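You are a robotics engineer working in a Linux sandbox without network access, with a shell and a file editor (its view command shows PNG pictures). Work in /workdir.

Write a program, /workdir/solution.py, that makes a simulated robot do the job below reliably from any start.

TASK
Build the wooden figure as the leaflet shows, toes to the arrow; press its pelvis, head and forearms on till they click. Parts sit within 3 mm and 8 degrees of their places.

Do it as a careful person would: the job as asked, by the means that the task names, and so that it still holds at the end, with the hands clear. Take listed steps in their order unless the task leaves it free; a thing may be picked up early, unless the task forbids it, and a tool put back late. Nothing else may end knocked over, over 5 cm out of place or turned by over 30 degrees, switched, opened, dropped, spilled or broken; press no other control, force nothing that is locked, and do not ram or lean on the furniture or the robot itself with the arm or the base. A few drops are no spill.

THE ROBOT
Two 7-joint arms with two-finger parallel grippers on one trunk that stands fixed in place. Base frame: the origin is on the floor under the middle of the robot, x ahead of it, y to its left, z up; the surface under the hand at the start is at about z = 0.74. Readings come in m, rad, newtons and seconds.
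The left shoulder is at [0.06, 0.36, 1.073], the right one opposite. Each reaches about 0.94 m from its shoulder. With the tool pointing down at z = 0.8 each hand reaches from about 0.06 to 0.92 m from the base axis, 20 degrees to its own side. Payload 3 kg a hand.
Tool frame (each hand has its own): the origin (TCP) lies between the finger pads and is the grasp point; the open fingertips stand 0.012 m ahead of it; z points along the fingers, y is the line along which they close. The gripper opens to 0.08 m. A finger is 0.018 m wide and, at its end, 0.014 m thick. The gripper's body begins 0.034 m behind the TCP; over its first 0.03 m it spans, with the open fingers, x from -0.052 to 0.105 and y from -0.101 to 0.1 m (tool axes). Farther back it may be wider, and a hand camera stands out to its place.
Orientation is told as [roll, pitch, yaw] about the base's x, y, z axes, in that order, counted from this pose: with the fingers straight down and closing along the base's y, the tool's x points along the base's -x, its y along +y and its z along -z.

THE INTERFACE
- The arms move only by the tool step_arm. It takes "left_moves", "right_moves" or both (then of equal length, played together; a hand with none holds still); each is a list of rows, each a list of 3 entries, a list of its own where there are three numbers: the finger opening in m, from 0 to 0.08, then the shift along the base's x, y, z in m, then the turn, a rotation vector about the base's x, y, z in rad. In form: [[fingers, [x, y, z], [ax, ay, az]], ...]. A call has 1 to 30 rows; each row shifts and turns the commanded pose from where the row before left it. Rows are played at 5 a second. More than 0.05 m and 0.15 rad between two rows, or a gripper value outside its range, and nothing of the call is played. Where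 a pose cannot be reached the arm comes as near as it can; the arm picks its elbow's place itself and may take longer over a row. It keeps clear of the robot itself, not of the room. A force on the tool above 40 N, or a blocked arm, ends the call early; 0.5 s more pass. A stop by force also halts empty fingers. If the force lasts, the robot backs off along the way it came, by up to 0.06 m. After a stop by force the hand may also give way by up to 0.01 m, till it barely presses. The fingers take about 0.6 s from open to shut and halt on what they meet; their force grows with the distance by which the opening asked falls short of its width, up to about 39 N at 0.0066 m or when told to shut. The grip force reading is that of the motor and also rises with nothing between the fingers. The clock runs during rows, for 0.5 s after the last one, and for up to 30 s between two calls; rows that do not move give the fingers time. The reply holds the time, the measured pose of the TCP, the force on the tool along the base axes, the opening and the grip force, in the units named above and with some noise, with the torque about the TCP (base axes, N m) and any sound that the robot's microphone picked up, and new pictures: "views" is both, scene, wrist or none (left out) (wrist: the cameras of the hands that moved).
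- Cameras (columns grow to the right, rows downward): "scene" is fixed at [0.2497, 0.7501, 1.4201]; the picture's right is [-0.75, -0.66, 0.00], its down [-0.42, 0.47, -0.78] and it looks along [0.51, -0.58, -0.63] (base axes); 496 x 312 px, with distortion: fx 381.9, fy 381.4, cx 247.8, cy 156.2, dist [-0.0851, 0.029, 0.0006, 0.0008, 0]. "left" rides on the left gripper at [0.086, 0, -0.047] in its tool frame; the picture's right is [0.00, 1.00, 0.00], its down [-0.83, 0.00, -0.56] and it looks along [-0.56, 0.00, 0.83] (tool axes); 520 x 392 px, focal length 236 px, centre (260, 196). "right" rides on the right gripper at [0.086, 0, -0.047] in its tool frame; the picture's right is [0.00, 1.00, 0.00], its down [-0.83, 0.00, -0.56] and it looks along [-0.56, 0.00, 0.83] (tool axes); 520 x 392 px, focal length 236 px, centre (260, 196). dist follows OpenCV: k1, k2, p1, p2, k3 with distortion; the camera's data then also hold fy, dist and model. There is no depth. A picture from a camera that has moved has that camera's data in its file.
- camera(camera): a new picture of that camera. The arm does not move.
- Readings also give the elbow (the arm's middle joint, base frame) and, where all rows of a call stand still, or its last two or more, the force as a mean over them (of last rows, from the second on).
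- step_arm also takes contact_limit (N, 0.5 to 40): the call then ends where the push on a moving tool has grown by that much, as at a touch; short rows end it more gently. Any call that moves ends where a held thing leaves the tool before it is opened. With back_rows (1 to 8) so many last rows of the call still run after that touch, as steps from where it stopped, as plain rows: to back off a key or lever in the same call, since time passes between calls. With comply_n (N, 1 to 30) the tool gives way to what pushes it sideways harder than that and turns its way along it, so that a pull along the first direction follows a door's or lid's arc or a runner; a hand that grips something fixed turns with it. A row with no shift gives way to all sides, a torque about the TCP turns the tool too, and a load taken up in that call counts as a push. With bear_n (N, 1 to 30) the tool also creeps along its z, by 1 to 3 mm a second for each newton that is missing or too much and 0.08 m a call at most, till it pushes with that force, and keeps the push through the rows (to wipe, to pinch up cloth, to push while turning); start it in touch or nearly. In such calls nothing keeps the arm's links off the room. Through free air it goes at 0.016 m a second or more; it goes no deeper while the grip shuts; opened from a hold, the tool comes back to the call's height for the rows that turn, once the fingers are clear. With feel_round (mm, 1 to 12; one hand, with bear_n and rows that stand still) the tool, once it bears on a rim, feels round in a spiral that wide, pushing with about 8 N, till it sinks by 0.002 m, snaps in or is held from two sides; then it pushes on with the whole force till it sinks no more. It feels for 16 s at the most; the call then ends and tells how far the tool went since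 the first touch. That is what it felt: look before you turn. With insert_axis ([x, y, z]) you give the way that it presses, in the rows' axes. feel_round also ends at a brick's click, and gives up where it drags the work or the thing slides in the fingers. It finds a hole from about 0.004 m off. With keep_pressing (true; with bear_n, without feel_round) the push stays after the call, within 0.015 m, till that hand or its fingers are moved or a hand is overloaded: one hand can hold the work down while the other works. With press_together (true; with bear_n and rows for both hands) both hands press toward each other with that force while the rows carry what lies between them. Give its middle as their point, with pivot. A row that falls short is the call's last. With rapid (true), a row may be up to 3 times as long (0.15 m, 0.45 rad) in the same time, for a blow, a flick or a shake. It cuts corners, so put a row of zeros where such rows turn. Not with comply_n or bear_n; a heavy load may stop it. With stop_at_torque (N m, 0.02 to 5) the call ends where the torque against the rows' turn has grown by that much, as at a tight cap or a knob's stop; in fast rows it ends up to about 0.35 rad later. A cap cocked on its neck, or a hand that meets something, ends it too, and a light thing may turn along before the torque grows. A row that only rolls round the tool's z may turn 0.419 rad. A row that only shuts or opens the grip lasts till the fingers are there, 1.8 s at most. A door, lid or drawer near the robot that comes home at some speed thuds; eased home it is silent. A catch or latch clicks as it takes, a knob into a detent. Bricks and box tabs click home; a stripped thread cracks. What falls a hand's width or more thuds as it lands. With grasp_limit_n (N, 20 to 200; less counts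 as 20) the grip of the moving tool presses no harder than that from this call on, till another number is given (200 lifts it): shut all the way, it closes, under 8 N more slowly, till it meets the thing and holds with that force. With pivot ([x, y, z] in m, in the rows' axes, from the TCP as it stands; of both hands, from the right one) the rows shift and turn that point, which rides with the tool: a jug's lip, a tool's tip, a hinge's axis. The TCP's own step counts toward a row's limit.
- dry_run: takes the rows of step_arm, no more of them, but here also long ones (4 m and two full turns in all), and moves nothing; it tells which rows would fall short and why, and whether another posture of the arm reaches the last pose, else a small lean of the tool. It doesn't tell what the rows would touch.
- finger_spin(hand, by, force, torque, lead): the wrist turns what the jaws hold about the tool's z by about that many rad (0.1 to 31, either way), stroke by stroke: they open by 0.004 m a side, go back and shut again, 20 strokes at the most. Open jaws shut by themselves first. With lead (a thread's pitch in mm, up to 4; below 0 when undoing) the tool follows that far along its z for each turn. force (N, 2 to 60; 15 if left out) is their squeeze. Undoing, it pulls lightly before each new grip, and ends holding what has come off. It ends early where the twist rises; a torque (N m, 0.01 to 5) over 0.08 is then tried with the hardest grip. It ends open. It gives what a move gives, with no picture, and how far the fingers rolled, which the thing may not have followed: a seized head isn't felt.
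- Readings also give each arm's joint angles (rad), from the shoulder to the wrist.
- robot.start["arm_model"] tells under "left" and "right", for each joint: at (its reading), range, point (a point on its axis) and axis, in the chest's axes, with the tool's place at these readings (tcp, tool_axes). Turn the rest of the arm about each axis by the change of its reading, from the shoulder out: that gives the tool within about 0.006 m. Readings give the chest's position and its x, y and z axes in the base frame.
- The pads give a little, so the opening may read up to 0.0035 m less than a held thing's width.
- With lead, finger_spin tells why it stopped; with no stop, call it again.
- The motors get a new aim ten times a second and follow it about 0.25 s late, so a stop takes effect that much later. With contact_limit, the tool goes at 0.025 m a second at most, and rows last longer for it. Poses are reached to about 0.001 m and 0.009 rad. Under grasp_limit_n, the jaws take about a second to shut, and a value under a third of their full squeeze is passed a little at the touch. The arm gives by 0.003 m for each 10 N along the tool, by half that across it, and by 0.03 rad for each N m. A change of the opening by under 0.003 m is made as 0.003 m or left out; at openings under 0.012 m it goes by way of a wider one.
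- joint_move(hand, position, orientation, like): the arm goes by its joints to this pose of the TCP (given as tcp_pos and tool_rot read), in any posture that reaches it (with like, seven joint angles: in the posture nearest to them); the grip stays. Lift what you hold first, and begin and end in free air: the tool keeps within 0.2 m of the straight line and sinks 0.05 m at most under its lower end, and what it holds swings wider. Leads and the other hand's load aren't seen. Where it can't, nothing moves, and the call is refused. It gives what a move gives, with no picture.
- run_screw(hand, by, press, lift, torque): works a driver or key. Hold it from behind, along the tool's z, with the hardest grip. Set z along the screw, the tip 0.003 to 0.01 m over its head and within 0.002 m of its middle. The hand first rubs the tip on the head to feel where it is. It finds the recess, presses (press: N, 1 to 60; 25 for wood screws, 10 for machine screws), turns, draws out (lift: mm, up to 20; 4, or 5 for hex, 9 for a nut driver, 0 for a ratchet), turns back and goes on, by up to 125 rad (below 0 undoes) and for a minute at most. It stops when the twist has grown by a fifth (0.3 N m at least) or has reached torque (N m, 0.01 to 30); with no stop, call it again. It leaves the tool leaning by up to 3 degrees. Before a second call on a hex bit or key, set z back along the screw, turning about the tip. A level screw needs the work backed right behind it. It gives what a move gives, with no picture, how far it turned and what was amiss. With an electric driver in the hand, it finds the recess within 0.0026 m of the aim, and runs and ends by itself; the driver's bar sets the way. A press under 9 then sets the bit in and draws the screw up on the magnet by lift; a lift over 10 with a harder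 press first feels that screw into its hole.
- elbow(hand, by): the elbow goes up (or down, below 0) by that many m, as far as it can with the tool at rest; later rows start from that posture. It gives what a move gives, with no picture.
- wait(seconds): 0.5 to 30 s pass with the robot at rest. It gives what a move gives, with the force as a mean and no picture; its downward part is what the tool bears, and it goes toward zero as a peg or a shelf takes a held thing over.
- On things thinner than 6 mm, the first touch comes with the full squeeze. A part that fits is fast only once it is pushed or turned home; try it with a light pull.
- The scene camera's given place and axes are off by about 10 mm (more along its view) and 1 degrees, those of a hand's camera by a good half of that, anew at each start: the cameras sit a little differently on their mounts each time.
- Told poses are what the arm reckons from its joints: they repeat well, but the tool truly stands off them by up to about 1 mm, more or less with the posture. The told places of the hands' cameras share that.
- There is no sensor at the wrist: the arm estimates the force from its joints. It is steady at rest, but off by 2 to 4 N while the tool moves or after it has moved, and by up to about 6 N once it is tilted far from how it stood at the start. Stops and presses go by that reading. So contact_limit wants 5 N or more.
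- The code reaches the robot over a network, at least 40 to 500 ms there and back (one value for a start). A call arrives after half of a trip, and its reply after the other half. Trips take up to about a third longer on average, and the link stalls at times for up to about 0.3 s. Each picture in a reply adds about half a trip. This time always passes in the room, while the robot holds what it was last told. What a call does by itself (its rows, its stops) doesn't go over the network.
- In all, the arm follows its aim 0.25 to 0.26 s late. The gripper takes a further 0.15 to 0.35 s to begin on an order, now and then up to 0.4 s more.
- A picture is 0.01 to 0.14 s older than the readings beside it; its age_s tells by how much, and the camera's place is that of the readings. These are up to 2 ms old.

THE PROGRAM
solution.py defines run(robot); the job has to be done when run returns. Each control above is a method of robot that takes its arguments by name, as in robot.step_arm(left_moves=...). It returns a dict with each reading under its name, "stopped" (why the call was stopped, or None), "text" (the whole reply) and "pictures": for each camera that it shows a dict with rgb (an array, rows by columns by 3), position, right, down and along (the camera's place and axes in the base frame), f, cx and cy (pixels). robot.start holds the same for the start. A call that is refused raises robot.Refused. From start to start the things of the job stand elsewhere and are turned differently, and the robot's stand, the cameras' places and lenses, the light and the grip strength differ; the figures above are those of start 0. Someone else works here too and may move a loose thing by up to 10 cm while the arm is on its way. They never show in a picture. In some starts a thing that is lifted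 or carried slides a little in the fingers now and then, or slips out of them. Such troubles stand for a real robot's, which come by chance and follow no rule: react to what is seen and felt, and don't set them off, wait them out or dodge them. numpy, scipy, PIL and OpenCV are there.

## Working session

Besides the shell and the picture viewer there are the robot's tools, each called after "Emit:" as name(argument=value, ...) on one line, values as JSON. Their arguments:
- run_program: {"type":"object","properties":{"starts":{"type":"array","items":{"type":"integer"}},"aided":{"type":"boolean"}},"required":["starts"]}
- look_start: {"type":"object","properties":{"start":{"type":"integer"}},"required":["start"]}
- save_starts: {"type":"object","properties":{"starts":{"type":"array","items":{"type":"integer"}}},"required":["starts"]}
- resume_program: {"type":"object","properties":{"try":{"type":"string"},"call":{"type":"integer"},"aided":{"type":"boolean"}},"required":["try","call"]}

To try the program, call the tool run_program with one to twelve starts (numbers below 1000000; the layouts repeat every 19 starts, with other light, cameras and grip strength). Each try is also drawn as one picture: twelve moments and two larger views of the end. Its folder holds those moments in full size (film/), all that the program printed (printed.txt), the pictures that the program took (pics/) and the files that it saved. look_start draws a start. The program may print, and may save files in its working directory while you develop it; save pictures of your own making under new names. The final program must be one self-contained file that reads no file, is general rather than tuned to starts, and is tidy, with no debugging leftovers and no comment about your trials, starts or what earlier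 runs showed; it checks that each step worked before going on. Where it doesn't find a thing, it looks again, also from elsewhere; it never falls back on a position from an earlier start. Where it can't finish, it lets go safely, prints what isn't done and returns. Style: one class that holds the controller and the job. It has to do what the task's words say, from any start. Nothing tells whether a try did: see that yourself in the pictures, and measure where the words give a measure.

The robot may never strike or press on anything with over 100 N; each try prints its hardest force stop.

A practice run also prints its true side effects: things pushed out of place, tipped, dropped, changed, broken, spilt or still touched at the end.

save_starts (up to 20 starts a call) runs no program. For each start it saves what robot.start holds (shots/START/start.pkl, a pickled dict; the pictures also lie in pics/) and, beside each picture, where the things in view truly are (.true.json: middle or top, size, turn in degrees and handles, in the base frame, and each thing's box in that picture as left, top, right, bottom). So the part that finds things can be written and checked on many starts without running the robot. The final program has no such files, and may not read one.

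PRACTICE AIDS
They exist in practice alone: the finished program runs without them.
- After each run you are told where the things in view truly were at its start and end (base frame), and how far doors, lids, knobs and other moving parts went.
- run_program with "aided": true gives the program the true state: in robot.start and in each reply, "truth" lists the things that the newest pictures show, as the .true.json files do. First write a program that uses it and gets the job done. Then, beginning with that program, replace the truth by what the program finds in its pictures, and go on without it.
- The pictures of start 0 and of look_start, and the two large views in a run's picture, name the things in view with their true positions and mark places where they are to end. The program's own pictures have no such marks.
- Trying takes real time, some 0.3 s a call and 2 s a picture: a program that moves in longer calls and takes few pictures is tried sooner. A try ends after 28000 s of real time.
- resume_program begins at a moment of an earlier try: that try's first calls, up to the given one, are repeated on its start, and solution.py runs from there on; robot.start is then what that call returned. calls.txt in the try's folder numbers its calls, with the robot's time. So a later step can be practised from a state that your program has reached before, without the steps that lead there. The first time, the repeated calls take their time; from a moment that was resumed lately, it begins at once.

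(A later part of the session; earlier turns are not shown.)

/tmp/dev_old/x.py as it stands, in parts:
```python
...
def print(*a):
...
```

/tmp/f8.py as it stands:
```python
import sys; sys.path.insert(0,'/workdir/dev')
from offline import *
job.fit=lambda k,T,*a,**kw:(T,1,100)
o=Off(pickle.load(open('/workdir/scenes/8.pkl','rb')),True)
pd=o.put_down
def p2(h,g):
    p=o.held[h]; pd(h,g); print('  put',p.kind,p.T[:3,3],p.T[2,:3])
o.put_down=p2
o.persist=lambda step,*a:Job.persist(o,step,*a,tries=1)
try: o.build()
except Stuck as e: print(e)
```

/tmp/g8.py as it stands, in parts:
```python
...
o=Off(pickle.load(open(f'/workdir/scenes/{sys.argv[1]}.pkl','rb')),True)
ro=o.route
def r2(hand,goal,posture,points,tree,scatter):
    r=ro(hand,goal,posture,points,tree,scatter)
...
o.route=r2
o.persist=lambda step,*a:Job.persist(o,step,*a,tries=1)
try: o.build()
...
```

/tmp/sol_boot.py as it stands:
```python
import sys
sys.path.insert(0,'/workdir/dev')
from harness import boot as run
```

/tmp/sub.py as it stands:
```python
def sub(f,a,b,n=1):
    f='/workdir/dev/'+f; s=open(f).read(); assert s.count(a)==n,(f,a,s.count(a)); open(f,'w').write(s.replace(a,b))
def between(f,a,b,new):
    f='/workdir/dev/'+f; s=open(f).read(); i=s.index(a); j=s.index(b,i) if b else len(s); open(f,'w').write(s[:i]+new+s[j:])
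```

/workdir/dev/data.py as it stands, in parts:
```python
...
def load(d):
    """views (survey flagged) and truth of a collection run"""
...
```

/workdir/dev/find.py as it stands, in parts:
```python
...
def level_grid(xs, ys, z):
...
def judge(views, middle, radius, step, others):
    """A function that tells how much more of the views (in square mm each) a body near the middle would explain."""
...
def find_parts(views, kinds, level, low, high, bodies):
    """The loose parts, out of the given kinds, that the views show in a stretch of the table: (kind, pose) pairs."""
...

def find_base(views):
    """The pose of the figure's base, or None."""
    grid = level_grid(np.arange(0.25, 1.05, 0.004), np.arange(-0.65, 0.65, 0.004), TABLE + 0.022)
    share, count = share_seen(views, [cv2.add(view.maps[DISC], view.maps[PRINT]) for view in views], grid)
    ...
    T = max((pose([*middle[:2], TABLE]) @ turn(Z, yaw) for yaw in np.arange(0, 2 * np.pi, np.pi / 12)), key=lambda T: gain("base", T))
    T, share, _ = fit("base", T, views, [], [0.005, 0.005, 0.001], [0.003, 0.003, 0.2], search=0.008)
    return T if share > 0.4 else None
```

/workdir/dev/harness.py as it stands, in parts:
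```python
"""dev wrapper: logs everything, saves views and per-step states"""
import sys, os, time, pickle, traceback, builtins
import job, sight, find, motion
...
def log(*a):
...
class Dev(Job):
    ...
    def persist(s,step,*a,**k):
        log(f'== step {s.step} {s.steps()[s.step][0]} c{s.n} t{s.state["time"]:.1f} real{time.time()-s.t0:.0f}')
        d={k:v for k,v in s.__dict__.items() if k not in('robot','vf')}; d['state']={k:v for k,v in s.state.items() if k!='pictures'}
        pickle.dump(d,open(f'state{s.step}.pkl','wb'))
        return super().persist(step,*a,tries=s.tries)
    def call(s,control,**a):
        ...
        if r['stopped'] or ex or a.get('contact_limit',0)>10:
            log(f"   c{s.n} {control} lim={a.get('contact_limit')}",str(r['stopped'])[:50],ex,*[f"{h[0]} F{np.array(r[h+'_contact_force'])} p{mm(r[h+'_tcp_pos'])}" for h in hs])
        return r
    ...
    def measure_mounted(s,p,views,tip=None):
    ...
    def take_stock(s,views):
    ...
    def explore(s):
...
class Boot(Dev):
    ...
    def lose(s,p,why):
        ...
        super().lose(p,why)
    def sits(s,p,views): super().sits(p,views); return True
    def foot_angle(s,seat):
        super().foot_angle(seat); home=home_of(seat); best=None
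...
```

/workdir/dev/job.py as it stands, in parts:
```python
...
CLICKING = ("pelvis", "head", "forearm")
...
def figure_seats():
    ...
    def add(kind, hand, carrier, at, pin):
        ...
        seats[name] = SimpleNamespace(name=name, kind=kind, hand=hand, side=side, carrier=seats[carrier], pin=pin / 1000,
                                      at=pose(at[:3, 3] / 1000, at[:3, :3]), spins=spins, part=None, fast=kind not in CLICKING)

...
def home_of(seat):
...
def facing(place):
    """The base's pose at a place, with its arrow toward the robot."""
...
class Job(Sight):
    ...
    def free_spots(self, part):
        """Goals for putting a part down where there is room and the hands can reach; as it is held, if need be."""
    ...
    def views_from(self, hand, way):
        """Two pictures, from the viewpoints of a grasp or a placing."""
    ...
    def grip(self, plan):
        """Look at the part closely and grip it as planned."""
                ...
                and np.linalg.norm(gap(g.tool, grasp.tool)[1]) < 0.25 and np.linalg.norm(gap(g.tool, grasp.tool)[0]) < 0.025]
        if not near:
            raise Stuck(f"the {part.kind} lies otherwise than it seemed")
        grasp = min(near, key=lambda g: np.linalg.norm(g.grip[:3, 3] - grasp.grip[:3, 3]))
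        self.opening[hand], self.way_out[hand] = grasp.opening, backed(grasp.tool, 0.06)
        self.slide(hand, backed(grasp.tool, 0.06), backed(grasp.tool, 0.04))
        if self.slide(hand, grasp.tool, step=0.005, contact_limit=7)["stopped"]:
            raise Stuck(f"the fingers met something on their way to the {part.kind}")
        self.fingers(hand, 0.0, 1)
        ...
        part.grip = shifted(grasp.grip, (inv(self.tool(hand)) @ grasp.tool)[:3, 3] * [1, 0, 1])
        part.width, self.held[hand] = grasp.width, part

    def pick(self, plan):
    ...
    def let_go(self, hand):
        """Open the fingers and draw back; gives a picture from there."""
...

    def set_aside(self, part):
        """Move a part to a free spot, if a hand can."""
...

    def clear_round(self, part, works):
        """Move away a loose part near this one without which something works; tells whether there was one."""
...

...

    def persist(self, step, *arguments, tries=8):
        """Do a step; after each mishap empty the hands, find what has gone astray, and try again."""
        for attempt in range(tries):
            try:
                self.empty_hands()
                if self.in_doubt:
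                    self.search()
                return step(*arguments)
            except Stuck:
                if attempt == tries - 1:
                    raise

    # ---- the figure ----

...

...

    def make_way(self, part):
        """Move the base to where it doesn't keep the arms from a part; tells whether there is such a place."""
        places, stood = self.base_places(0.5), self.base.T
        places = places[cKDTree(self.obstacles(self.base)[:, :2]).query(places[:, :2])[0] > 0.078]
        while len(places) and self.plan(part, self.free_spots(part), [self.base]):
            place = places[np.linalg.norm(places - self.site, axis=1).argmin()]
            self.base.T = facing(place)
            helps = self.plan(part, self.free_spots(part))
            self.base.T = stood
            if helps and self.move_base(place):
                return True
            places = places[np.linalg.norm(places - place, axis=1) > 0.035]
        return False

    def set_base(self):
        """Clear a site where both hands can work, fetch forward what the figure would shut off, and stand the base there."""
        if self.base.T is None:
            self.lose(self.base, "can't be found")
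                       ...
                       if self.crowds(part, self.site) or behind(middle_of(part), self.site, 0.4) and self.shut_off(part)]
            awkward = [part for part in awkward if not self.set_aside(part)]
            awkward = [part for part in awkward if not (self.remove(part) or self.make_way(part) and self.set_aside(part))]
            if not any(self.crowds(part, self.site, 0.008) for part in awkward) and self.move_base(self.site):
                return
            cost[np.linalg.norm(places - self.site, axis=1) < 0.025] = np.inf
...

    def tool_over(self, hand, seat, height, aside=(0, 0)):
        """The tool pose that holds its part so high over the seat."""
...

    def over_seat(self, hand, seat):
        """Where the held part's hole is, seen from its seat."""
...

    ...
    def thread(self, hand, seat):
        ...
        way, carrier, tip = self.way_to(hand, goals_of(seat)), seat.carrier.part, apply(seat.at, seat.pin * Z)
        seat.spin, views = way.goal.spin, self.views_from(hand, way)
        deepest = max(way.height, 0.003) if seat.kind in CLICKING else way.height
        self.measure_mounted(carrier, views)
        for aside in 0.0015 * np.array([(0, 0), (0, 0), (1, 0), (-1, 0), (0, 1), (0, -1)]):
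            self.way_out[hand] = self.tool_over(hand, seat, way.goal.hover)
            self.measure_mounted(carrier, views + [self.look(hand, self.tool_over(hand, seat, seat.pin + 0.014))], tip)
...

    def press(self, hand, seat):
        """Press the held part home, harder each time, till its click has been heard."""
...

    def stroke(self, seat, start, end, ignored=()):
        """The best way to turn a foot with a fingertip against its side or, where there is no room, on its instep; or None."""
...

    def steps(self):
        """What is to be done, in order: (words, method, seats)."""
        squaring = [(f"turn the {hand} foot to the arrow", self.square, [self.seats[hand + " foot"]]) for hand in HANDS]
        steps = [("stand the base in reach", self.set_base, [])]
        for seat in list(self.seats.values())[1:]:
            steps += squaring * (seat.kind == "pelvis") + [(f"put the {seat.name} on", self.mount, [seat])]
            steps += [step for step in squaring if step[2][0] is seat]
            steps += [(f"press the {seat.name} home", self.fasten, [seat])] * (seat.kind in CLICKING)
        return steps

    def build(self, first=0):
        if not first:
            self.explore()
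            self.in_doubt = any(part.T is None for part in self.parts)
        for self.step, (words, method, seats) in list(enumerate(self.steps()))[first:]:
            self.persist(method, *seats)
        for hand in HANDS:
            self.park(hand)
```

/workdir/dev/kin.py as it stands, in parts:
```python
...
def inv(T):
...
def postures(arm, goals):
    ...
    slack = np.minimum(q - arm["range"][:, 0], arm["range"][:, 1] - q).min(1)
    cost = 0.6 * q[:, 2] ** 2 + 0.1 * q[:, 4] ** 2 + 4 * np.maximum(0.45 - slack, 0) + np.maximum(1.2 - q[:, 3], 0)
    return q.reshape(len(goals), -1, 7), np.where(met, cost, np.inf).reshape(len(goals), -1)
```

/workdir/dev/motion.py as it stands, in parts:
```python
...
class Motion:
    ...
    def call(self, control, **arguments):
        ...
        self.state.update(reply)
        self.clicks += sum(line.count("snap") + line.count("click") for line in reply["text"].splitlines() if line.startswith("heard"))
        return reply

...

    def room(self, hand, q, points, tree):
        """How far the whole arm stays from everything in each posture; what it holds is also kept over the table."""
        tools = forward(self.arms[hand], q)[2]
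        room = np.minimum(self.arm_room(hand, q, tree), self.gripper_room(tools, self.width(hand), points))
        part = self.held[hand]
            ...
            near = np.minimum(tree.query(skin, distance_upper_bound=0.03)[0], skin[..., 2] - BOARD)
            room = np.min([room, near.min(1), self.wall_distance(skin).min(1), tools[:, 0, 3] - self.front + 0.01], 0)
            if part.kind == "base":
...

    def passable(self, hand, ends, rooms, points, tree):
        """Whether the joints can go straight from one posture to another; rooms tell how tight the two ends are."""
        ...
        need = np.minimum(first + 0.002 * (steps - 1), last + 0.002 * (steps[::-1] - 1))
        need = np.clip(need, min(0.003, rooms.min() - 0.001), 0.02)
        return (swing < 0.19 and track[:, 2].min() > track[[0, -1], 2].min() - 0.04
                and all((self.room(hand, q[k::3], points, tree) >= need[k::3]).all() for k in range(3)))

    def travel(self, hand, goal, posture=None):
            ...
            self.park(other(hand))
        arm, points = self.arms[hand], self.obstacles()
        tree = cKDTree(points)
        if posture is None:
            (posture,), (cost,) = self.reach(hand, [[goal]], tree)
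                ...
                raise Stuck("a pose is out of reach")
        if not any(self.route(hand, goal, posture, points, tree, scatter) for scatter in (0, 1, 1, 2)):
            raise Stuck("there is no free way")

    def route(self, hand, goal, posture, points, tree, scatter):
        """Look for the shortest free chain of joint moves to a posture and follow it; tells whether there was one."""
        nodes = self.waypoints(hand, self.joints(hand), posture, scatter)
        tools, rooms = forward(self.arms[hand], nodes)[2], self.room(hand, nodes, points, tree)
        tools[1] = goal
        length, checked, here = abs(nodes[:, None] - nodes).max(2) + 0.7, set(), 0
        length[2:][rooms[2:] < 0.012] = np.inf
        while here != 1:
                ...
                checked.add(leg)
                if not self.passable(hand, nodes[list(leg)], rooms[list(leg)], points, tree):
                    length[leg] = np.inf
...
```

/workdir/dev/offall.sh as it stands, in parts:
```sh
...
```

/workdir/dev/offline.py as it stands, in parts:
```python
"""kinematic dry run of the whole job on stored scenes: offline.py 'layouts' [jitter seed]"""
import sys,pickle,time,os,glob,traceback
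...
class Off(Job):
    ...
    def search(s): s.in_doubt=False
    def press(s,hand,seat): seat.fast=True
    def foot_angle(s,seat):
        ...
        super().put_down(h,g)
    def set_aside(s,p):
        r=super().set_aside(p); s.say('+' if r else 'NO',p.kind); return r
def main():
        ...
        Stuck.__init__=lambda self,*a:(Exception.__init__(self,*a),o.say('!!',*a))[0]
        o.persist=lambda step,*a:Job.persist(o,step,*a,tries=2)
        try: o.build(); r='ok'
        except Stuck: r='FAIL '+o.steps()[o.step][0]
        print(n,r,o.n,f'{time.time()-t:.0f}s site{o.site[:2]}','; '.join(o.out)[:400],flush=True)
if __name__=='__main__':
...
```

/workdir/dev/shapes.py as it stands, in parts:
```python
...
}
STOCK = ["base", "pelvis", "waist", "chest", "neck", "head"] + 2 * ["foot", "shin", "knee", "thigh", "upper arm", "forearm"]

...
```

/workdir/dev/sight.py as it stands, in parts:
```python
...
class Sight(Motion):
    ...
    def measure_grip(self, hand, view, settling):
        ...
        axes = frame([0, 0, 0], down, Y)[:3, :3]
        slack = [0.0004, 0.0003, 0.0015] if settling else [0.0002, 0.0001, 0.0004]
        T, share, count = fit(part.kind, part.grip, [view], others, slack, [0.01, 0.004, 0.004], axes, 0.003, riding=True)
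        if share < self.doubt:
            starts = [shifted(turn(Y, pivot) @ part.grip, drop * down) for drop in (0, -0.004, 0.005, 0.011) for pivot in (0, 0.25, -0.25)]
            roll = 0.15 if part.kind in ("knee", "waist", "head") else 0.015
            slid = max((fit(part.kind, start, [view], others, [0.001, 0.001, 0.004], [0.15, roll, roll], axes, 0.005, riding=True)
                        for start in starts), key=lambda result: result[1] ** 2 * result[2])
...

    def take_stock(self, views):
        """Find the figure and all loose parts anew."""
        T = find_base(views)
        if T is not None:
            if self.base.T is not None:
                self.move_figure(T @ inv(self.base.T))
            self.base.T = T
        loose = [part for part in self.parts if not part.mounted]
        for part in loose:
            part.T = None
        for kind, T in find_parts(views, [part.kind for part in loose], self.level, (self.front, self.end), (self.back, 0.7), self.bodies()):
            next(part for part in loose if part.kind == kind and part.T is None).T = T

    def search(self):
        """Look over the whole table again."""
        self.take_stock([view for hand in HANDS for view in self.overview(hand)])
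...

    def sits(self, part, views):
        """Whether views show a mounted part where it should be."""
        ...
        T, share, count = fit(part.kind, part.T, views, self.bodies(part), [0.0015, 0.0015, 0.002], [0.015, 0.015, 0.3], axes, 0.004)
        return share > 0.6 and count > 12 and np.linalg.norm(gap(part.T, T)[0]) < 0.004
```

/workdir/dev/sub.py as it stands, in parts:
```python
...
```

```bash
cd /workdir/dev; export OPENBLAS_NUM_THREADS=1; cp /tmp/sol_boot.py ../solution.py; python3 - <<'E'
from sub import *
# ---- motion
sub('motion.py','''        self.clicks += sum(line.count("snap") + line.count("click") for line in reply["text"].splitlines() if line.startswith("heard"))
''','''        heard = " ".join(line for line in reply["text"].splitlines() if line.startswith("heard"))
        self.clicks += heard.count("snap") + heard.count("click") - heard.count("pop")
''')
sub('kin.py',"+ np.maximum(1.2 - q[:, 3], 0)","+ np.maximum(1.2 - q[:, 3], 0)")
# ---- find
between('find.py',"def find_base(views):","    grid = level_grid(np.arange(0.25, 1.05",'''def find_base(views, riders):
    """The pose of the figure's base, or None; riders are the bodies on it, with poses in its frame."""
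''')
sub('find.py','''    T, share, _ = fit("base", T, views, [], [0.005''','''    T, share, _ = fit("base", T, views, [(pieces, T @ at) for pieces, at in riders], [0.005''')
sub('shapes.py','''STOCK = [''','''ROD_ROOM = [convex(WOOD, lathe([(22, 8), (120, 8)]) + [x, 0, 0]) for x in (14, -14)]
STOCK = [''')
# ---- sight
between('sight.py',"    def take_stock(self","    def search(self",'''    def take_stock(self, views):
        """Find the figure and all loose parts anew."""
        T = find_base(views, [(SHAPES[part.kind].pieces, inv(self.base.T) @ part.T) for part in self.parts[1:] if part.mounted])
        if T is not None:
            if self.base.T is not None:
                self.move_figure(T @ inv(self.base.T))
            self.base.T = T
        loose = [part for part in self.parts if not part.mounted]
        for part in loose:
            part.T = None
        known = self.bodies() + [(ROD_ROOM, part.T) for part in self.standing() if part is self.base]
        for kind, T in find_parts(views, [part.kind for part in loose], self.level, (self.front, self.end), (self.back, 0.7), known):
            next(part for part in loose if part.kind == kind and part.T is None).T = T

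''')
sub('sight.py','''        slack = [0.0004, 0.0003, 0.0015] if settling else [0.0002, 0.0001, 0.0004]
        T, share, count = fit(part.kind, part.grip, [view], others, slack, [0.01, 0.004, 0.004], axes, 0.003, riding=True)
''','''        slack = [0.0004, 0.0003, 0.0015] if settling else [0.0002, 0.0001, 0.0004]
        roll = 0.03 if part.kind == "pelvis" else 0.004
        T, share, count = fit(part.kind, part.grip, [view], others, slack, [0.01, roll, roll], axes, 0.003, riding=True)
''')
sub('sight.py','''            starts = [shifted(turn(Y, pivot) @ part.grip, drop * down) for drop in (0, -0.004, 0.005, 0.011) for pivot in (0, 0.25, -0.25)]
            roll = 0.15 if part.kind in ("knee", "waist", "head") else 0.015
''','''            starts = [shifted(turn(Y, pivot) @ part.grip, drop * down) for drop in (0, -0.004, 0.005, 0.011, 0.018) for pivot in (0, 0.25, -0.25)]
            roll = 0.15 if part.kind in ("knee", "waist", "head", "pelvis") else 0.015
''')
between('sight.py',"    def sits(self","        return share > 0.6 and count",'''    def find_spin(self, foot, views):
        """Find how a foot is turned on its rod."""
        gain = judge(views, apply(foot.T, 0.008 * Z), 0.05, 0.0015, self.bodies(foot))
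        T = max((foot.T @ turn(Z, angle) for angle in np.arange(0, 2 * np.pi, 0.12)), key=lambda T: gain("foot", T))
        fitted = fit("foot", T, views, self.bodies(foot), 0.0007, [0.003, 0.003, 0.1], search=0.003)[0]
        foot.T = T @ turn(Z, gap(T, fitted)[1][2])

    def sits(self, part, views):
        """Whether views show a mounted part where it should be."""
        if part.kind == "foot":
            self.find_spin(part, views)
        axes = part.T[:3, :3]
        T, share, count = fit(part.kind, part.T, views, self.bodies(part), [0.0015, 0.0015, 0.002], [0.015, 0.015, 0.3], axes, 0.004)
''')
# ---- job
sub('job.py',", spins=spins, part=None, fast=kind not in CLICKING)",", spins=spins, spin=0.0, part=None)")
sub('job.py','''        if not near:
            raise Stuck(f"the {part.kind} lies otherwise than it seemed")
''','''        near = [g for g in near if settle(self.arms[hand], g.tool[None], self.joints(hand)[None], 12, margin=0.08, pull=0.0)[1][0]]
        if not near:
            raise Stuck(f"the {part.kind} lies otherwise than it seemed")
''')
sub('job.py','step=0.005, contact_limit=7)["stopped"]:\n            raise Stuck(f"the fingers met','step=0.005, contact_limit=10)["stopped"]:\n            raise Stuck(f"the fingers met')
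sub('job.py','step=0.005, contact_limit=7)["stopped"]:\n            raise Stuck(f"a finger met','step=0.005, contact_limit=9)["stopped"]:\n            raise Stuck(f"a finger met')
sub('job.py',"        part.width, self.held[hand] = grasp.width, part\n","        part.width, part.taken, self.held[hand] = grasp.width, part.grip, part\n")
between('job.py',"    def set_aside(self","    def clear_round(",'''    def set_aside(self, part, limit=np.inf):
        """Move a part to a free spot, if a hand can do so with a grasp that costs less than the limit."""
        plan = self.plan(part, self.free_spots(part))
        if not plan or plan.grasp.cost > limit:
            return False
        self.pick(plan)
        self.put_down(plan.hand, self.free_spots(part))
        return True

''')
between('job.py',"    def persist(self","    # ---- the figure ----",'''    def persist(self, step, *arguments, tries=8):
        """Do a step; after each mishap empty the hands, find what has gone astray, and try again. Gives what is amiss, if anything."""
        for _ in range(tries):
            try:
                self.empty_hands()
                if self.in_doubt:
                    self.search()
                return step(*arguments)
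            except (Stuck, self.robot.Refused) as mishap:
                amiss = str(mishap)
        return amiss

''')
between('job.py',"    def make_way(self","    def set_base(",'''    def make_way(self, part):
        """Move the base aside if it keeps the arms from a good grip on a part."""
        def cost(base_pose):
            stood, self.base.T = self.base.T, base_pose
            plan = self.plan(part, self.free_spots(part))
            self.base.T = stood
            return plan.grasp.cost if plan else 100

        places, enough = self.base_places(0.5), cost(None) + 1.5
        places = places[cKDTree(self.obstacles(self.base)[:, :2]).query(places[:, :2])[0] > 0.078]
        while len(places) and cost(self.base.T) > enough:
            place = places[np.linalg.norm(places - self.site, axis=1).argmin()]
            if cost(facing(place)) < enough:
                self.move_base(place)
            places = places[np.linalg.norm(places - place, axis=1) > 0.035]

''')
sub('job.py','''            awkward = [part for part in awkward if not self.set_aside(part)]
            awkward = [part for part in awkward if not (self.remove(part) or self.make_way(part) and self.set_aside(part))]
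            if not any(self.crowds(part, self.site, 0.008) for part in awkward) and self.move_base(self.site):
''','''            for part in [part for part in awkward if not self.set_aside(part, 3.0)]:
                self.make_way(part)
                self.remove(part)
            if not any(self.crowds(part, self.site, 0.008) for part in self.loose()) and self.move_base(self.site):
''')
between('job.py',"    def tool_over(self","    def over_seat(",'''    def tool_over(self, hand, seat, height, aside=(0, 0, 0)):
        """The tool pose that holds its part so high over the seat, shifted and turned aside if need be."""
        return home_of(seat) @ pose([*aside[:2], height]) @ turn(Z, seat.spin + aside[2]) @ inv(self.held[hand].grip)

''')
sub('job.py','''        for aside in 0.0015 * np.array([(0, 0), (0, 0), (1, 0), (-1, 0), (0, 1), (0, -1)]):
''','''        turns = [(0, 0, 1), (0, 0, -1)] * (seat.kind in ("pelvis", "chest"))
        for aside in np.array([(0, 0, 0), (0, 0, 0), *turns, (1, 0, 0), (-1, 0, 0), (0, 1, 0), (0, -1, 0)]) * [0.0015, 0.0015, 0.09]:
            if np.linalg.norm((inv(part.grip) - inv(part.taken))[:3, 3]) > 0.009:
                raise Stuck(f"the {seat.kind} has slid too far in the fingers")
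''')
sub('job.py',"        seat.spin, views = way.goal.spin, self.views_from(hand, way)\n","        part, seat.spin, views = self.held[hand], way.goal.spin, self.views_from(hand, way)\n")
between('job.py',"    def press(self","    def stroke(self",'''    def press(self, hand, seat, clicks):
        """Press the held part home, harder each time, till so many clicks have been heard in all."""
        rows = [[0.0, list(-0.0006 * home_of(seat)[:3, 2]), [0, 0, 0]]] * 14
        for force in (12, 22, 32):
            yielding = {"comply_n": 2} if seat.kind != "forearm" else {}
            self.call("step_arm", **{hand + "_moves": rows}, contact_limit=force, **yielding)
            if self.clicks >= clicks:
                return

    def assume(self, seat, part):
        seat.part, part.mounted, part.T = part, True, home_of(seat) @ turn(Z, seat.spin)

    def confirm(self, seat, *views):
        """Whether a seat's part is seen on it, in these views or in new ones; if not, it counts as gone astray."""
        part = seat.part
        if views and self.sits(part, views) or self.sits(part, self.views_of(middle_of(part), 2, 0.5)):
            return True
        seat.part, part.mounted, part.T = None, False, None
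        return False

    def mount(self, seat):
        """Put a part on its seat and see that it sits there; one that has gone astray may have slid on by itself."""
        astray = [part for part in self.parts if part.kind == seat.kind and part.T is None]
        if astray and not seat.part:
            self.assume(seat, astray[0])
        if seat.part and self.confirm(seat):
            return
        hand = self.fetch(seat)
        part, clicks = self.held[hand], self.clicks
        self.thread(hand, seat)
        self.assume(seat, part)
        if seat.kind in CLICKING:
            self.press(hand, seat, clicks + 1)
        if not self.confirm(seat, self.let_go(hand)):
            self.lose(part, "doesn't sit on its pin")

    def fasten(self):
        """Press the clicking parts again, the last one first, till each of them has been heard to take."""
        seats = [seat for seat in self.seats.values() if seat.kind in CLICKING and seat.part]
        for seat in seats[::-1]:
            plan = self.clicks < len(seats) and self.plan(seat.part, None)
            if plan:
                self.grip(plan)
                self.press(plan.hand, seat, len(seats))
                self.let_go(plan.hand)
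        if self.clicks < len(seats):
            raise Stuck("no click was heard")

    def foot_angle(self, seat):
        """Look at a foot on its rod and tell by how much its toes are turned outward."""
        views = self.views_of(apply(home_of(seat), [0, -0.01, 0.008]), 2, 0.9)
        self.measure_mounted(self.base, views)
        self.find_spin(seat.part, views)
        return (seat.side * gap(home_of(seat), seat.part.T)[1][2] + 1.2) % (2 * np.pi) - 1.2

''')
s=open('job.py').read(); s=s[:s.index("    def steps(self):")]+'''    def steps(self):
        """What is to be done, in order: the words for it, the method and its seats, and whether all later steps need it."""
        squaring = [(f"turn the {hand} foot to the arrow", self.square, [self.seats[hand + " foot"]], False) for hand in HANDS]
        steps = [("stand the base in reach", self.set_base, [], True)]
        for seat in list(self.seats.values())[1:]:
            steps += squaring * (seat.kind == "pelvis") + [(f"put the {seat.name} on", self.mount, [seat], True)]
            steps += [step for step in squaring if step[2][0] is seat]
            steps += [(f"press the {seat.name} home", self.fasten, [], False)] * (seat.kind in CLICKING)
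        return steps

    def build(self, first=0):
        if not first:
            self.explore()
            self.in_doubt = any(part.T is None for part in self.parts)
        for self.step, (words, method, seats, needed) in list(enumerate(self.steps()))[first:]:
            amiss = self.persist(method, *seats, tries=8 if needed else 3)
            if amiss:
                print(f"Not done: {words} ({amiss}).")
                if needed:
                    break
        self.in_doubt = False
        for hand in HANDS:
            self.persist(self.park, hand, tries=2)
'''
open('job.py','w').write(s)
sub('harness.py',"return super().persist(step,*a,tries=s.tries)","return super().persist(step,*a,tries=min(s.tries,k['tries']))")
sub('harness.py',"        log(f'== step {s.step}","        if step==s.park: return super().persist(step,*a,**k)\n        log(f'== step {s.step}")
sub('harness.py',"    def sits(s,p,views): super().sits(p,views); return True\n","    def sits(s,p,views): return super().sits(p,views) or not s.straying\n    def mount(s,seat): s.straying=any(p.kind==seat.kind and p.T is None for p in s.parts); super().mount(seat)\n    def fetch(s,seat): s.straying=False; return super().fetch(seat)\n")
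sub('harness.py',"            log(f\"   c{s.n} {control} lim={a.get('contact_limit')}\",str(r['stopped'])[:50],ex,","            log(f\"   c{s.n} {control} lim={a.get('contact_limit')}\",re.sub(r'stopped in |the force on the tool|\\(\\w+ hand\\)','',str(r['stopped']))[:70],ex,")
sub('harness.py',"import sys, os,","import re, sys, os,")
sub('offline.py',"    def press(s,hand,seat): seat.fast=True","    def press(s,hand,seat,clicks): s.clicks=clicks")
sub('offline.py',"    def set_aside(s,p):\n        r=super().set_aside(p)","    def set_aside(s,p,*a):\n        r=super().set_aside(p,*a)")
sub('offline.py',"o.persist=lambda step,*a:Job.persist(o,step,*a,tries=2)","o.persist=lambda step,*a,tries:Job.persist(o,step,*a,tries=2)")
sub('offline.py',"""        try: o.build(); r='ok'
        except Stuck: r='FAIL '+o.steps()[o.step][0]
""","""        o.build(); r='ok' if all(s.part for s in o.seats.values()) else 'FAIL '+o.steps()[o.step][0]
""")
E
./offall.sh '[0,1,2,3,4,5,6,7,8,9]'
```

```text
0 ok 410 79s site[0.6 0. ] + pelvis; + foot; B
Not done: put the left upper arm on (there is no free way).
1 ok 429 82s site[0.66 0.  ] NO pelvis; B; + pelvis; B; + thigh
2 ok 386 55s site[0.64 0.  ] B
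3 ok 398 58s site[0.6 0. ] + pelvis; B
4 ok 421 62s site[0.63 0.  ] + thigh; + shin; B; + pelvis
5 ok 444 130s site[ 0.6  -0.01] + foot; NO chest; B; + chest; B; + thigh
6 ok 427 99s site[0.6 0. ] + upper arm; NO head; B; + head; B
7 FAIL put the left upper arm on 397 95s site[ 0.62 -0.02] NO pelvis; B; + pelvis; B; + shin; + head; !! there is no free way; !! there is no free way; !! there is no free way
8 ok 426 70s site[0.67 0.  ] + shin; B; + thigh; + foot
9 ok 394 57s site[0.59 0.  ] + neck; B
```

```bash
cd /workdir/dev; ./offall.sh '[11,12,13,14,15,16,17,18]'
```

```text
11 ok 391 63s site[0.6 0. ] B; + upper arm
12 ok 426 68s site[0.6 0. ] + neck; + thigh; B; NO foot; + thigh
13 ok 414 57s site[0.63 0.  ] + foot; + waist; B
14 ok 391 50s site[ 0.6  -0.03] + foot; B
15 ok 398 61s site[0.6 0. ] + foot; B
16 ok 383 60s site[0.62 0.  ] B
17 ok 380 60s site[0.6 0. ] B
18 ok 445 77s site[0.59 0.  ] + waist; + upper arm; B; + upper arm; + head
```

```bash
cd /workdir/dev; export OPENBLAS_NUM_THREADS=1; sed -i 's/lambda step,\*a:Job.persist(o,step,\*a,tries=1)/lambda step,*a,tries:Job.persist(o,step,*a,tries=1)/' /tmp/g8.py /tmp/f8.py; sed -i 's/print(.FAIL.,scatter,q/print("FAIL",hand,scatter,q/' /tmp/g8.py; python3 /tmp/g8.py 7 | grep -A12 "grip upper arm" | head -14
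```

```text
376 grip upper arm left [ 0.54 -0.06  0.74] w0.017 tilt0 cost0.5
FAIL left 0 [[ 0.64  0.63  0.08  1.87 -0.08  0.65 -1.28]
 [ 0.12  0.24  0.07  1.85  0.98  1.1  -1.95]] [10.93 30.  ] [ 25.63 417.85] [0.66 0.12 1.09] [ 0.54 -0.06  0.82] upper arm
FAIL left 1 [[ 0.64  0.63  0.08  1.87 -0.08  0.65 -1.28]
 [ 0.12  0.24  0.07  1.85  0.98  1.1  -1.95]] [10.93 30.  ] [ 25.63 417.85] [0.66 0.12 1.09] [ 0.54 -0.06  0.82] upper arm
FAIL left 1 [[ 0.64  0.63  0.08  1.87 -0.08  0.65 -1.28]
 [ 0.12  0.24  0.07  1.85  0.98  1.1  -1.95]] [10.93 30.  ] [ 25.63 417.85] [0.66 0.12 1.09] [ 0.54 -0.06  0.82] upper arm
FAIL left 2 [[ 0.64  0.63  0.08  1.87 -0.08  0.65 -1.28]
 [ 0.12  0.24  0.07  1.85  0.98  1.1  -1.95]] [10.93 30.  ] [ 25.63 417.85] [0.66 0.12 1.09] [ 0.54 -0.06  0.82] upper arm
Not done: put the left upper arm on (there is no free way).
FAIL left 0 [[ 0.64  0.63  0.08  1.87 -0.08  0.65 -1.28]
 [ 0.38  0.36  0.04  2.17 -0.03  0.61 -0.95]] [10.93 30.  ] [ 25.63 263.  ] [0.57 0.13 0.87] [ 0.54 -0.06  0.82] upper arm
FAIL left 1 [[ 0.64  0.63  0.08  1.87 -0.08  0.65 -1.28]
```

```bash
cd /workdir/dev; export OPENBLAS_NUM_THREADS=1; python3 - <<'E'
from sub import *
sub('motion.py',"def passable(self, hand, ends, rooms, points, tree):","def passable(self, hand, ends, rooms, points, tree, margin):")
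sub('motion.py',"need = np.clip(need, min(0.003, rooms.min() - 0.001), 0.02)","need = np.clip(need, min(0.003, rooms.min() - 0.001), margin)")
sub('motion.py',"        if not any(self.route(hand, goal, posture, points, tree, scatter) for scatter in (0, 1, 1, 2)):",
"        if not any(self.route(hand, goal, posture, points, tree, *care) for care in ((0, 0.02), (1, 0.014), (1, 0.008), (2, 0.005))):")
sub('motion.py',"def route(self, hand, goal, posture, points, tree, scatter):","def route(self, hand, goal, posture, points, tree, scatter, margin):")
sub('motion.py',"length[2:][rooms[2:] < 0.012] = np.inf","length[2:][rooms[2:] < 0.6 * margin] = np.inf")
sub('motion.py',"rooms[list(leg)], points, tree):","rooms[list(leg)], points, tree, margin):")
E
sed -i 's/tree,scatter)/tree,scatter,m)/g' /tmp/g8.py; python3 /tmp/g8.py 7 | grep -A12 "grip upper arm" | head -14
```

```text
376 grip upper arm left [ 0.54 -0.06  0.74] w0.017 tilt0 cost0.5
FAIL left 0 [[ 0.64  0.63  0.08  1.87 -0.08  0.65 -1.28]
 [ 0.12  0.24  0.07  1.85  0.98  1.1  -1.95]] [10.93 30.  ] [ 25.63 417.85] [0.66 0.12 1.09] [ 0.54 -0.06  0.82] upper arm
FAIL left 1 [[ 0.64  0.63  0.08  1.87 -0.08  0.65 -1.28]
 [ 0.12  0.24  0.07  1.85  0.98  1.1  -1.95]] [10.93 30.  ] [ 25.63 417.85] [0.66 0.12 1.09] [ 0.54 -0.06  0.82] upper arm
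FAIL left 1 [[ 0.64  0.63  0.08  1.87 -0.08  0.65 -1.28]
 [ 0.12  0.24  0.07  1.85  0.98  1.1  -1.95]] [10.93 30.  ] [ 25.63 417.85] [0.66 0.12 1.09] [ 0.54 -0.06  0.82] upper arm
FAIL left 2 [[ 0.64  0.63  0.08  1.87 -0.08  0.65 -1.28]
 [ 0.12  0.24  0.07  1.85  0.98  1.1  -1.95]] [10.93 30.  ] [ 25.63 417.85] [0.66 0.12 1.09] [ 0.54 -0.06  0.82] upper arm
Not done: put the left upper arm on (there is no free way).
FAIL left 0 [[ 0.64  0.63  0.08  1.87 -0.08  0.65 -1.28]
 [ 0.38  0.36  0.04  2.17 -0.03  0.61 -0.95]] [10.93 30.  ] [ 25.63 263.  ] [0.57 0.13 0.87] [ 0.54 -0.06  0.82] upper arm
FAIL left 1 [[ 0.64  0.63  0.08  1.87 -0.08  0.65 -1.28]
```

```bash
cd /workdir/dev; export OPENBLAS_NUM_THREADS=1; cat > /tmp/h8.py <<'E'
exec(open('/tmp/g8.py').read().split("o.route=r2")[0])
def r3(hand,goal,posture,points,tree,scatter,m):
    r=ro(hand,goal,posture,points,tree,scatter,m)
    if not r and scatter==2:
        pickle.dump(({k:v for k,v in o.__dict__.items() if k not in('route','persist')},hand,goal,posture),open('/tmp/st.pkl','wb'))
        q=o.joints(hand); print(o.tool(hand))
        for t in o.trail[hand][::-1][:3]:
            Q=np.linspace(q,t,12); T=forward(o.arms[hand],Q)[2]; print(t,T[-1][:3,3],T[-1][:3,2]); print(' all',1000*o.room(hand,Q,points,tree),'\n grip',1000*o.gripper_room(T,o.width(hand),points)); q=t
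        sys.exit()
    return r
o.route=r3; o.verbose=False
o.persist=lambda step,*a,tries:Job.persist(o,step,*a,tries=1)
o.build()
E
python3 /tmp/h8.py 7
```

```text
[[ 0.47  0.88  0.    0.54]
 [ 0.88 -0.47 -0.   -0.06]
 [ 0.    0.   -1.    0.82]
 [ 0.    0.    0.    1.  ]]
[ 0.65  0.47  0.09  2.11 -0.08  0.57 -1.26] [ 0.48 -0.03  0.83] [ 0. -0. -1.]
 all [10.93 14.35 18.1  22.18 26.51 28.75 23.93 19.07 14.19  9.28  4.35 -0.61] 
 grip [10.93 14.35 18.1  22.18 26.51 29.67 29.72 29.78 30.   30.   30.   30.  ]
[ 0.97  0.52  0.03  1.71 -1.61  1.54 -0.91] [ 0.59 -0.08  1.08] [ 0.87  0.5  -0.  ]
 all [-0.61 -3.78 -2.45  3.48 13.69 27.43 18.71 20.83 26.1   8.66 17.93 30.  ] 
 grip [30.   30.   30.   30.   30.   29.76 18.71 20.83 30.   19.13 21.56 30.  ]
[ 0.09 -0.13  0.02  2.05 -1.3   0.93 -1.74] [0.67 0.4  1.25] [ 0.57  0.71 -0.4 ]
 all [30.   26.2  10.98 23.88 30.   30.   30.   30.   30.   30.   30.   30.  ] 
 grip [30.   26.2  10.98 23.88 30.   30.   30.   30.   30.   30.   30.   30.  ]
```

```bash
cd /workdir/dev; export OPENBLAS_NUM_THREADS=1; python3 - <<'E'
from sub import *
sub('motion.py',"def room(self, hand, q, points, tree):","def room(self, hand, q, space):")
sub('motion.py',"""        tools = forward(self.arms[hand], q)[2]
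        room = np.minimum(self.arm_room(hand, q, tree), self.gripper_room(tools, self.width(hand), points))""",
"""        tools, tree = forward(self.arms[hand], q)[2], space.tree
        room = np.minimum(self.arm_room(hand, q, tree), self.gripper_room(tools, self.width(hand), tree.data))""")
sub('motion.py',"tools[:, 0, 3] - self.front + 0.01]","tools[:, 0, 3] - self.front + space.overhang]")
sub('motion.py',"def passable(self, hand, ends, rooms, points, tree, margin):","def passable(self, hand, ends, rooms, space):")
sub('motion.py',"rooms.min() - 0.001), margin)","rooms.min() - 0.001), space.margin)")
sub('motion.py',"self.room(hand, q[k::3], points, tree)","self.room(hand, q[k::3], space)")
sub('motion.py',"""        arm, points = self.arms[hand], self.obstacles()
        tree = cKDTree(points)
        if posture is None:""","""        tree = cKDTree(self.obstacles())
        if posture is None:""")
sub('motion.py',"""        if not any(self.route(hand, goal, posture, points, tree, *care) for care in ((0, 0.02), (1, 0.014), (1, 0.008), (2, 0.005))):
            raise Stuck("there is no free way")
""","""        for scatter, margin, overhang in ((0, 0.02, 0.01), (1, 0.015, 0.04), (1, 0.01, 0.1), (2, 0.005, 0.3)):
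            if self.route(hand, goal, posture, SimpleNamespace(tree=tree, scatter=scatter, margin=margin, overhang=overhang)):
                return
        raise Stuck("there is no free way")
""")
sub('motion.py',"def route(self, hand, goal, posture, points, tree, scatter, margin):","def route(self, hand, goal, posture, space):")
sub('motion.py',"self.joints(hand), posture, scatter)","self.joints(hand), posture, space.scatter)")
sub('motion.py',"self.room(hand, nodes, points, tree)","self.room(hand, nodes, space)")
sub('motion.py',"< 0.6 * margin]","< 0.6 * space.margin]")
sub('motion.py',"rooms[list(leg)], points, tree, margin):","rooms[list(leg)], space):")
E
cat > /tmp/g8.py <<'E'
import sys; sys.path.insert(0,'/workdir/dev')
from offline import *
job.fit=lambda k,T,*a,**kw:(T,1,100)
o=Off(pickle.load(open(f'/workdir/scenes/{sys.argv[1]}.pkl','rb')),True)
ro=o.route
def r2(hand,goal,posture,space):
    r=ro(hand,goal,posture,space)
    if not r:
        q=np.array([o.joints(hand),posture]); print('FAIL',hand,space.margin,o.room(hand,q,space)*1000,o.arm_room(hand,q,space.tree)*1000,goal[:3,3],o.tool(hand)[:3,3],o.held[hand] and o.held[hand].kind)
    return r
o.route=r2
o.persist=lambda step,*a,tries:Job.persist(o,step,*a,tries=1)
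o.build()
E
python3 /tmp/g8.py 7 | grep "FAIL\|Not done"
```

```text
FAIL right 0.02 [ 26.3  -11.54] [26.3  92.45] [0.47 0.15 0.84] [ 0.68 -0.17  0.81] head
FAIL right 0.015 [26.3  18.46] [26.3  92.45] [0.47 0.15 0.84] [ 0.68 -0.17  0.81] head
FAIL right 0.01 [26.3 30. ] [26.3  92.45] [0.47 0.15 0.84] [ 0.68 -0.17  0.81] head
FAIL right 0.005 [26.3 30. ] [26.3  92.45] [0.47 0.15 0.84] [ 0.68 -0.17  0.81] head
Not done: put the head on (there is no free way).
FAIL right 0.02 [ 26.3  -11.54] [26.3  92.45] [0.47 0.15 0.84] [ 0.68 -0.17  0.81] head
```

Emit:
run_program(starts=[62,65,67,69], aided=true)

```text
start 62: the program ran to its end; ended at 1449 s after 613 calls; force stops 0; side effects: none; picture: runs/023_start62/film.png
truly, at the start (base frame, m): figure base middle [0.707, -0.039, 0.832], turned -74.0 degrees; figure foot middle [0.569, -0.111, 0.747], turned -177.0 degrees; figure shin middle [0.852, -0.026, 0.769], turned 178.0 degrees; knee ball middle [0.644, 0.079, 0.747], turned 31.0 degrees; figure thigh middle [0.551, 0.073, 0.769], turned 132.0 degrees; figure foot middle [0.622, 0.169, 0.747], turned -160.0 degrees; figure shin middle [0.564, 0.124, 0.769], turned -179.0 degrees; knee ball middle [0.528, 0.337, 0.747], turned -96.0 degrees; figure thigh middle [0.744, 0.214, 0.777], turned 103.0 degrees; waist ball middle [0.709, -0.422, 0.756], turned -53.0 degrees; figure chest middle [0.912, -0.133, 0.77], turned 141.0 degrees; figure neck middle [0.819, -0.219, 0.754], turned -47.0 degrees; upper arm middle [0.789, -0.151, 0.77], turned 157.0 degrees; upper arm middle [0.864, -0.225, 0.77], turned -58.0 degrees; figure pelvis middle [0.783, -0.211, 0.757], turned 163.0 degrees; figure head middle [0.554, -0.219, 0.753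], turned 54.0 degrees
truly, at the end (base frame, m): figure base middle [0.604, -0.01, 0.832], turned -90.0 degrees; figure foot middle [0.591, 0.004, 0.769], turned -90.0 degrees; figure shin middle [0.604, -0.024, 0.806], turned -121.0 degrees; knee ball middle [0.604, -0.024, 0.842], turned 13.0 degrees; figure thigh middle [0.604, -0.024, 0.878], turned 144.0 degrees; figure foot middle [0.591, -0.024, 0.769], turned -90.0 degrees; figure shin middle [0.604, 0.004, 0.806], turned 180.0 degrees; knee ball middle [0.604, 0.004, 0.842], turned -165.0 degrees; figure thigh middle [0.604, 0.004, 0.878], turned 82.0 degrees; waist ball middle [0.604, -0.009, 0.948], turned -2.0 degrees; figure chest middle [0.604, -0.01, 0.986], turned 92.0 degrees; figure neck middle [0.604, -0.009, 1.014], turned -2.0 degrees; upper arm middle [0.606, -0.069, 1.022], turned 79.0 degrees; upper arm middle [0.602, 0.05, 1.022], turned -23.0 degrees; figure pelvis middle [0.604, -0.01, 0.971], turned 89.0 degrees; figure head middle [0.604, -0.01, 1.041], turned 116.0 degrees
done 612 254 1448.5

start 65: the program ran to its end; ended at 1458 s after 651 calls; force stops 0; side effects: none; picture: runs/023_start65/film.png
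truly, at the start (base frame, m): figure base middle [0.849, -0.052, 0.832], turned 81.0 degrees; figure foot middle [0.83, 0.377, 0.747], turned -76.0 degrees; figure shin middle [0.786, 0.169, 0.777], turned -18.0 degrees; knee ball middle [0.602, 0.353, 0.747], turned -105.0 degrees; figure thigh middle [0.551, 0.315, 0.769], turned 165.0 degrees; figure foot middle [0.552, 0.205, 0.747], turned 172.0 degrees; figure shin middle [0.632, 0.012, 0.769], turned -112.0 degrees; knee ball middle [0.598, 0.151, 0.747], turned -73.0 degrees; figure thigh middle [0.629, 0.087, 0.769], turned -135.0 degrees; waist ball middle [0.707, -0.095, 0.748], turned -87.0 degrees; figure chest middle [0.733, -0.389, 0.778], turned -108.0 degrees; figure neck middle [0.523, -0.236, 0.746], turned 86.0 degrees; upper arm middle [0.753, -0.152, 0.748], turned -3.0 degrees; upper arm middle [0.58, -0.372, 0.77], turned 23.0 degrees; figure pelvis middle [0.613, -0.135, 0.752], turned -163.0 degrees; figure head middle [0.549, -0.091, 0.753], turned 41.0 degrees
truly, at the end (base frame, m): figure base middle [0.604, 0.031, 0.832], turned -90.0 degrees; figure foot middle [0.591, 0.045, 0.769], turned -90.0 degrees; figure shin middle [0.604, 0.045, 0.806], turned -1.0 degrees; knee ball middle [0.604, 0.017, 0.842], turned -164.0 degrees; figure thigh middle [0.604, 0.045, 0.878], turned 167.0 degrees; figure foot middle [0.591, 0.017, 0.769], turned -90.0 degrees; figure shin middle [0.604, 0.017, 0.806], turned -104.0 degrees; knee ball middle [0.604, 0.045, 0.842], turned -81.0 degrees; figure thigh middle [0.604, 0.017, 0.878], turned 102.0 degrees; waist ball middle [0.603, 0.031, 0.948], turned -43.0 degrees; figure chest middle [0.604, 0.031, 0.986], turned -87.0 degrees; upper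 arm middle [0.606, -0.029, 1.022], turned -64.0 degrees; upper arm middle [0.601, 0.09, 1.022], turned 144.0 degrees; figure pelvis middle [0.604, 0.031, 0.971], turned 89.0 degrees; figure head middle [0.604, 0.03, 1.041], turned 110.0 degrees; figure forearm middle [0.598, 0.135, 1.056], turned 49.0 degrees
done 651 281 1457.9

start 67: the program ran to its end; ended at 1092 s after 495 calls; force stops 0; side effects: none; picture: runs/023_start67/film.png
truly, at the start (base frame, m): figure base middle [0.753, -0.004, 0.832], turned -93.0 degrees; figure foot middle [0.593, -0.063, 0.747], turned 28.0 degrees; figure shin middle [0.662, 0.122, 0.769], turned 47.0 degrees; knee ball middle [0.808, 0.138, 0.747], turned -176.0 degrees; figure thigh middle [0.671, 0.376, 0.777], turned -173.0 degrees; figure foot middle [0.767, 0.147, 0.747], turned -179.0 degrees; figure shin middle [0.556, 0.348, 0.769], turned 6.0 degrees; knee ball middle [0.795, 0.478, 0.747], turned 71.0 degrees; figure thigh middle [0.702, 0.173, 0.769], turned -120.0 degrees; waist ball middle [0.79, -0.321, 0.756], turned -114.0 degrees; figure chest middle [0.914, -0.126, 0.77], turned 35.0 degrees; figure neck middle [0.577, -0.207, 0.746], turned 40.0 degrees; upper arm middle [0.596, 0.151, 0.77], turned -134.0 degrees; upper arm middle [0.525, -0.128, 0.77], turned 7.0 degrees; figure pelvis middle [0.651, -0.17, 0.754], turned -147.0 degrees; figure head middle [0.727, -0.232, 0.761], turned -159.0 degrees
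truly, at the end (base frame, m): figure base middle [0.603, 0.0, 0.832], turned -89.0 degrees; figure foot middle [0.59, 0.014, 0.769], turned -90.0 degrees; figure shin middle [0.603, -0.014, 0.806], turned 41.0 degrees; knee ball middle [0.603, -0.014, 0.842], turned 161.0 degrees; figure thigh middle [0.602, 0.014, 0.878], turned 171.0 degrees; figure foot middle [0.591, -0.014, 0.769], turned -90.0 degrees; figure shin middle [0.603, 0.014, 0.806], turned 0.0 degrees; knee ball middle [0.602, 0.014, 0.842], turned 3.0 degrees; figure thigh middle [0.603, -0.014, 0.878], turned -136.0 degrees; waist ball middle [0.79, -0.321, 0.756], turned -114.0 degrees; figure chest middle [0.914, -0.126, 0.77], turned 35.0 degrees; figure neck middle [0.577, -0.207, 0.746], turned 40.0 degrees; upper arm middle [0.596, 0.151, 0.77], turned -134.0 degrees; upper arm middle [0.525, -0.128, 0.77], turned 7.0 degrees; figure pelvis middle [0.581, -0.332, 0.75], turned 90.0 degrees; figure head middle [0.727, -0.232, 0.761], turned -159.0 degrees
Not done: put the pelvis on (the pelvis doesn't go on its pin).
done 493 224 1092.2

start 69: the program ran to its end; ended at 1521 s after 646 calls; force stops 0; side effects: none; picture: runs/023_start69/film.png
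truly, at the start (base frame, m): figure base middle [0.719, 0.023, 0.832], turned 176.0 degrees; figure foot middle [0.643, 0.232, 0.747], turned 7.0 degrees; figure shin middle [0.845, 0.032, 0.769], turned -146.0 degrees; knee ball middle [0.723, 0.132, 0.747], turned 161.0 degrees; figure thigh middle [0.639, 0.166, 0.769], turned 137.0 degrees; figure foot middle [0.772, 0.437, 0.747], turned 20.0 degrees; figure shin middle [0.533, 0.235, 0.769], turned 154.0 degrees; knee ball middle [0.598, 0.301, 0.747], turned -24.0 degrees; figure thigh middle [0.61, 0.063, 0.769], turned 98.0 degrees; waist ball middle [0.665, -0.422, 0.748], turned -64.0 degrees; figure chest middle [0.861, -0.041, 0.77], turned 12.0 degrees; figure neck middle [0.568, -0.019, 0.746], turned 50.0 degrees; upper arm middle [0.747, -0.242, 0.778], turned 153.0 degrees; upper arm middle [0.864, -0.15, 0.77], turned 46.0 degrees; figure pelvis middle [0.784, -0.461, 0.75], turned 112.0 degrees; figure head middle [0.62, -0.12, 0.753], turned 157.0 degrees
truly, at the end (base frame, m): figure base middle [0.606, 0.0, 0.832], turned -89.0 degrees; figure foot middle [0.593, -0.014, 0.769], turned -89.0 degrees; figure shin middle [0.606, -0.014, 0.806], turned 165.0 degrees; knee ball middle [0.605, -0.014, 0.842], turned 156.0 degrees; figure thigh middle [0.605, 0.014, 0.878], turned 128.0 degrees; figure foot middle [0.593, 0.014, 0.769], turned -90.0 degrees; figure shin middle [0.605, 0.014, 0.806], turned 57.0 degrees; knee ball middle [0.605, 0.014, 0.842], turned -11.0 degrees; figure thigh middle [0.606, -0.014, 0.878], turned 62.0 degrees; waist ball middle [0.605, 0.001, 0.948], turned -5.0 degrees; figure chest middle [0.606, 0.0, 0.986], turned 91.0 degrees; upper arm middle [0.607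, -0.06, 1.022], turned 156.0 degrees; upper arm middle [0.604, 0.059, 1.022], turned 15.0 degrees; figure pelvis middle [0.606, 0.0, 0.971], turned 91.0 degrees; figure head middle [0.605, 0.0, 1.041], turned 117.0 degrees; figure forearm middle [0.603, 0.104, 1.057], turned -132.0 degrees
done 628 268 1520.7
```

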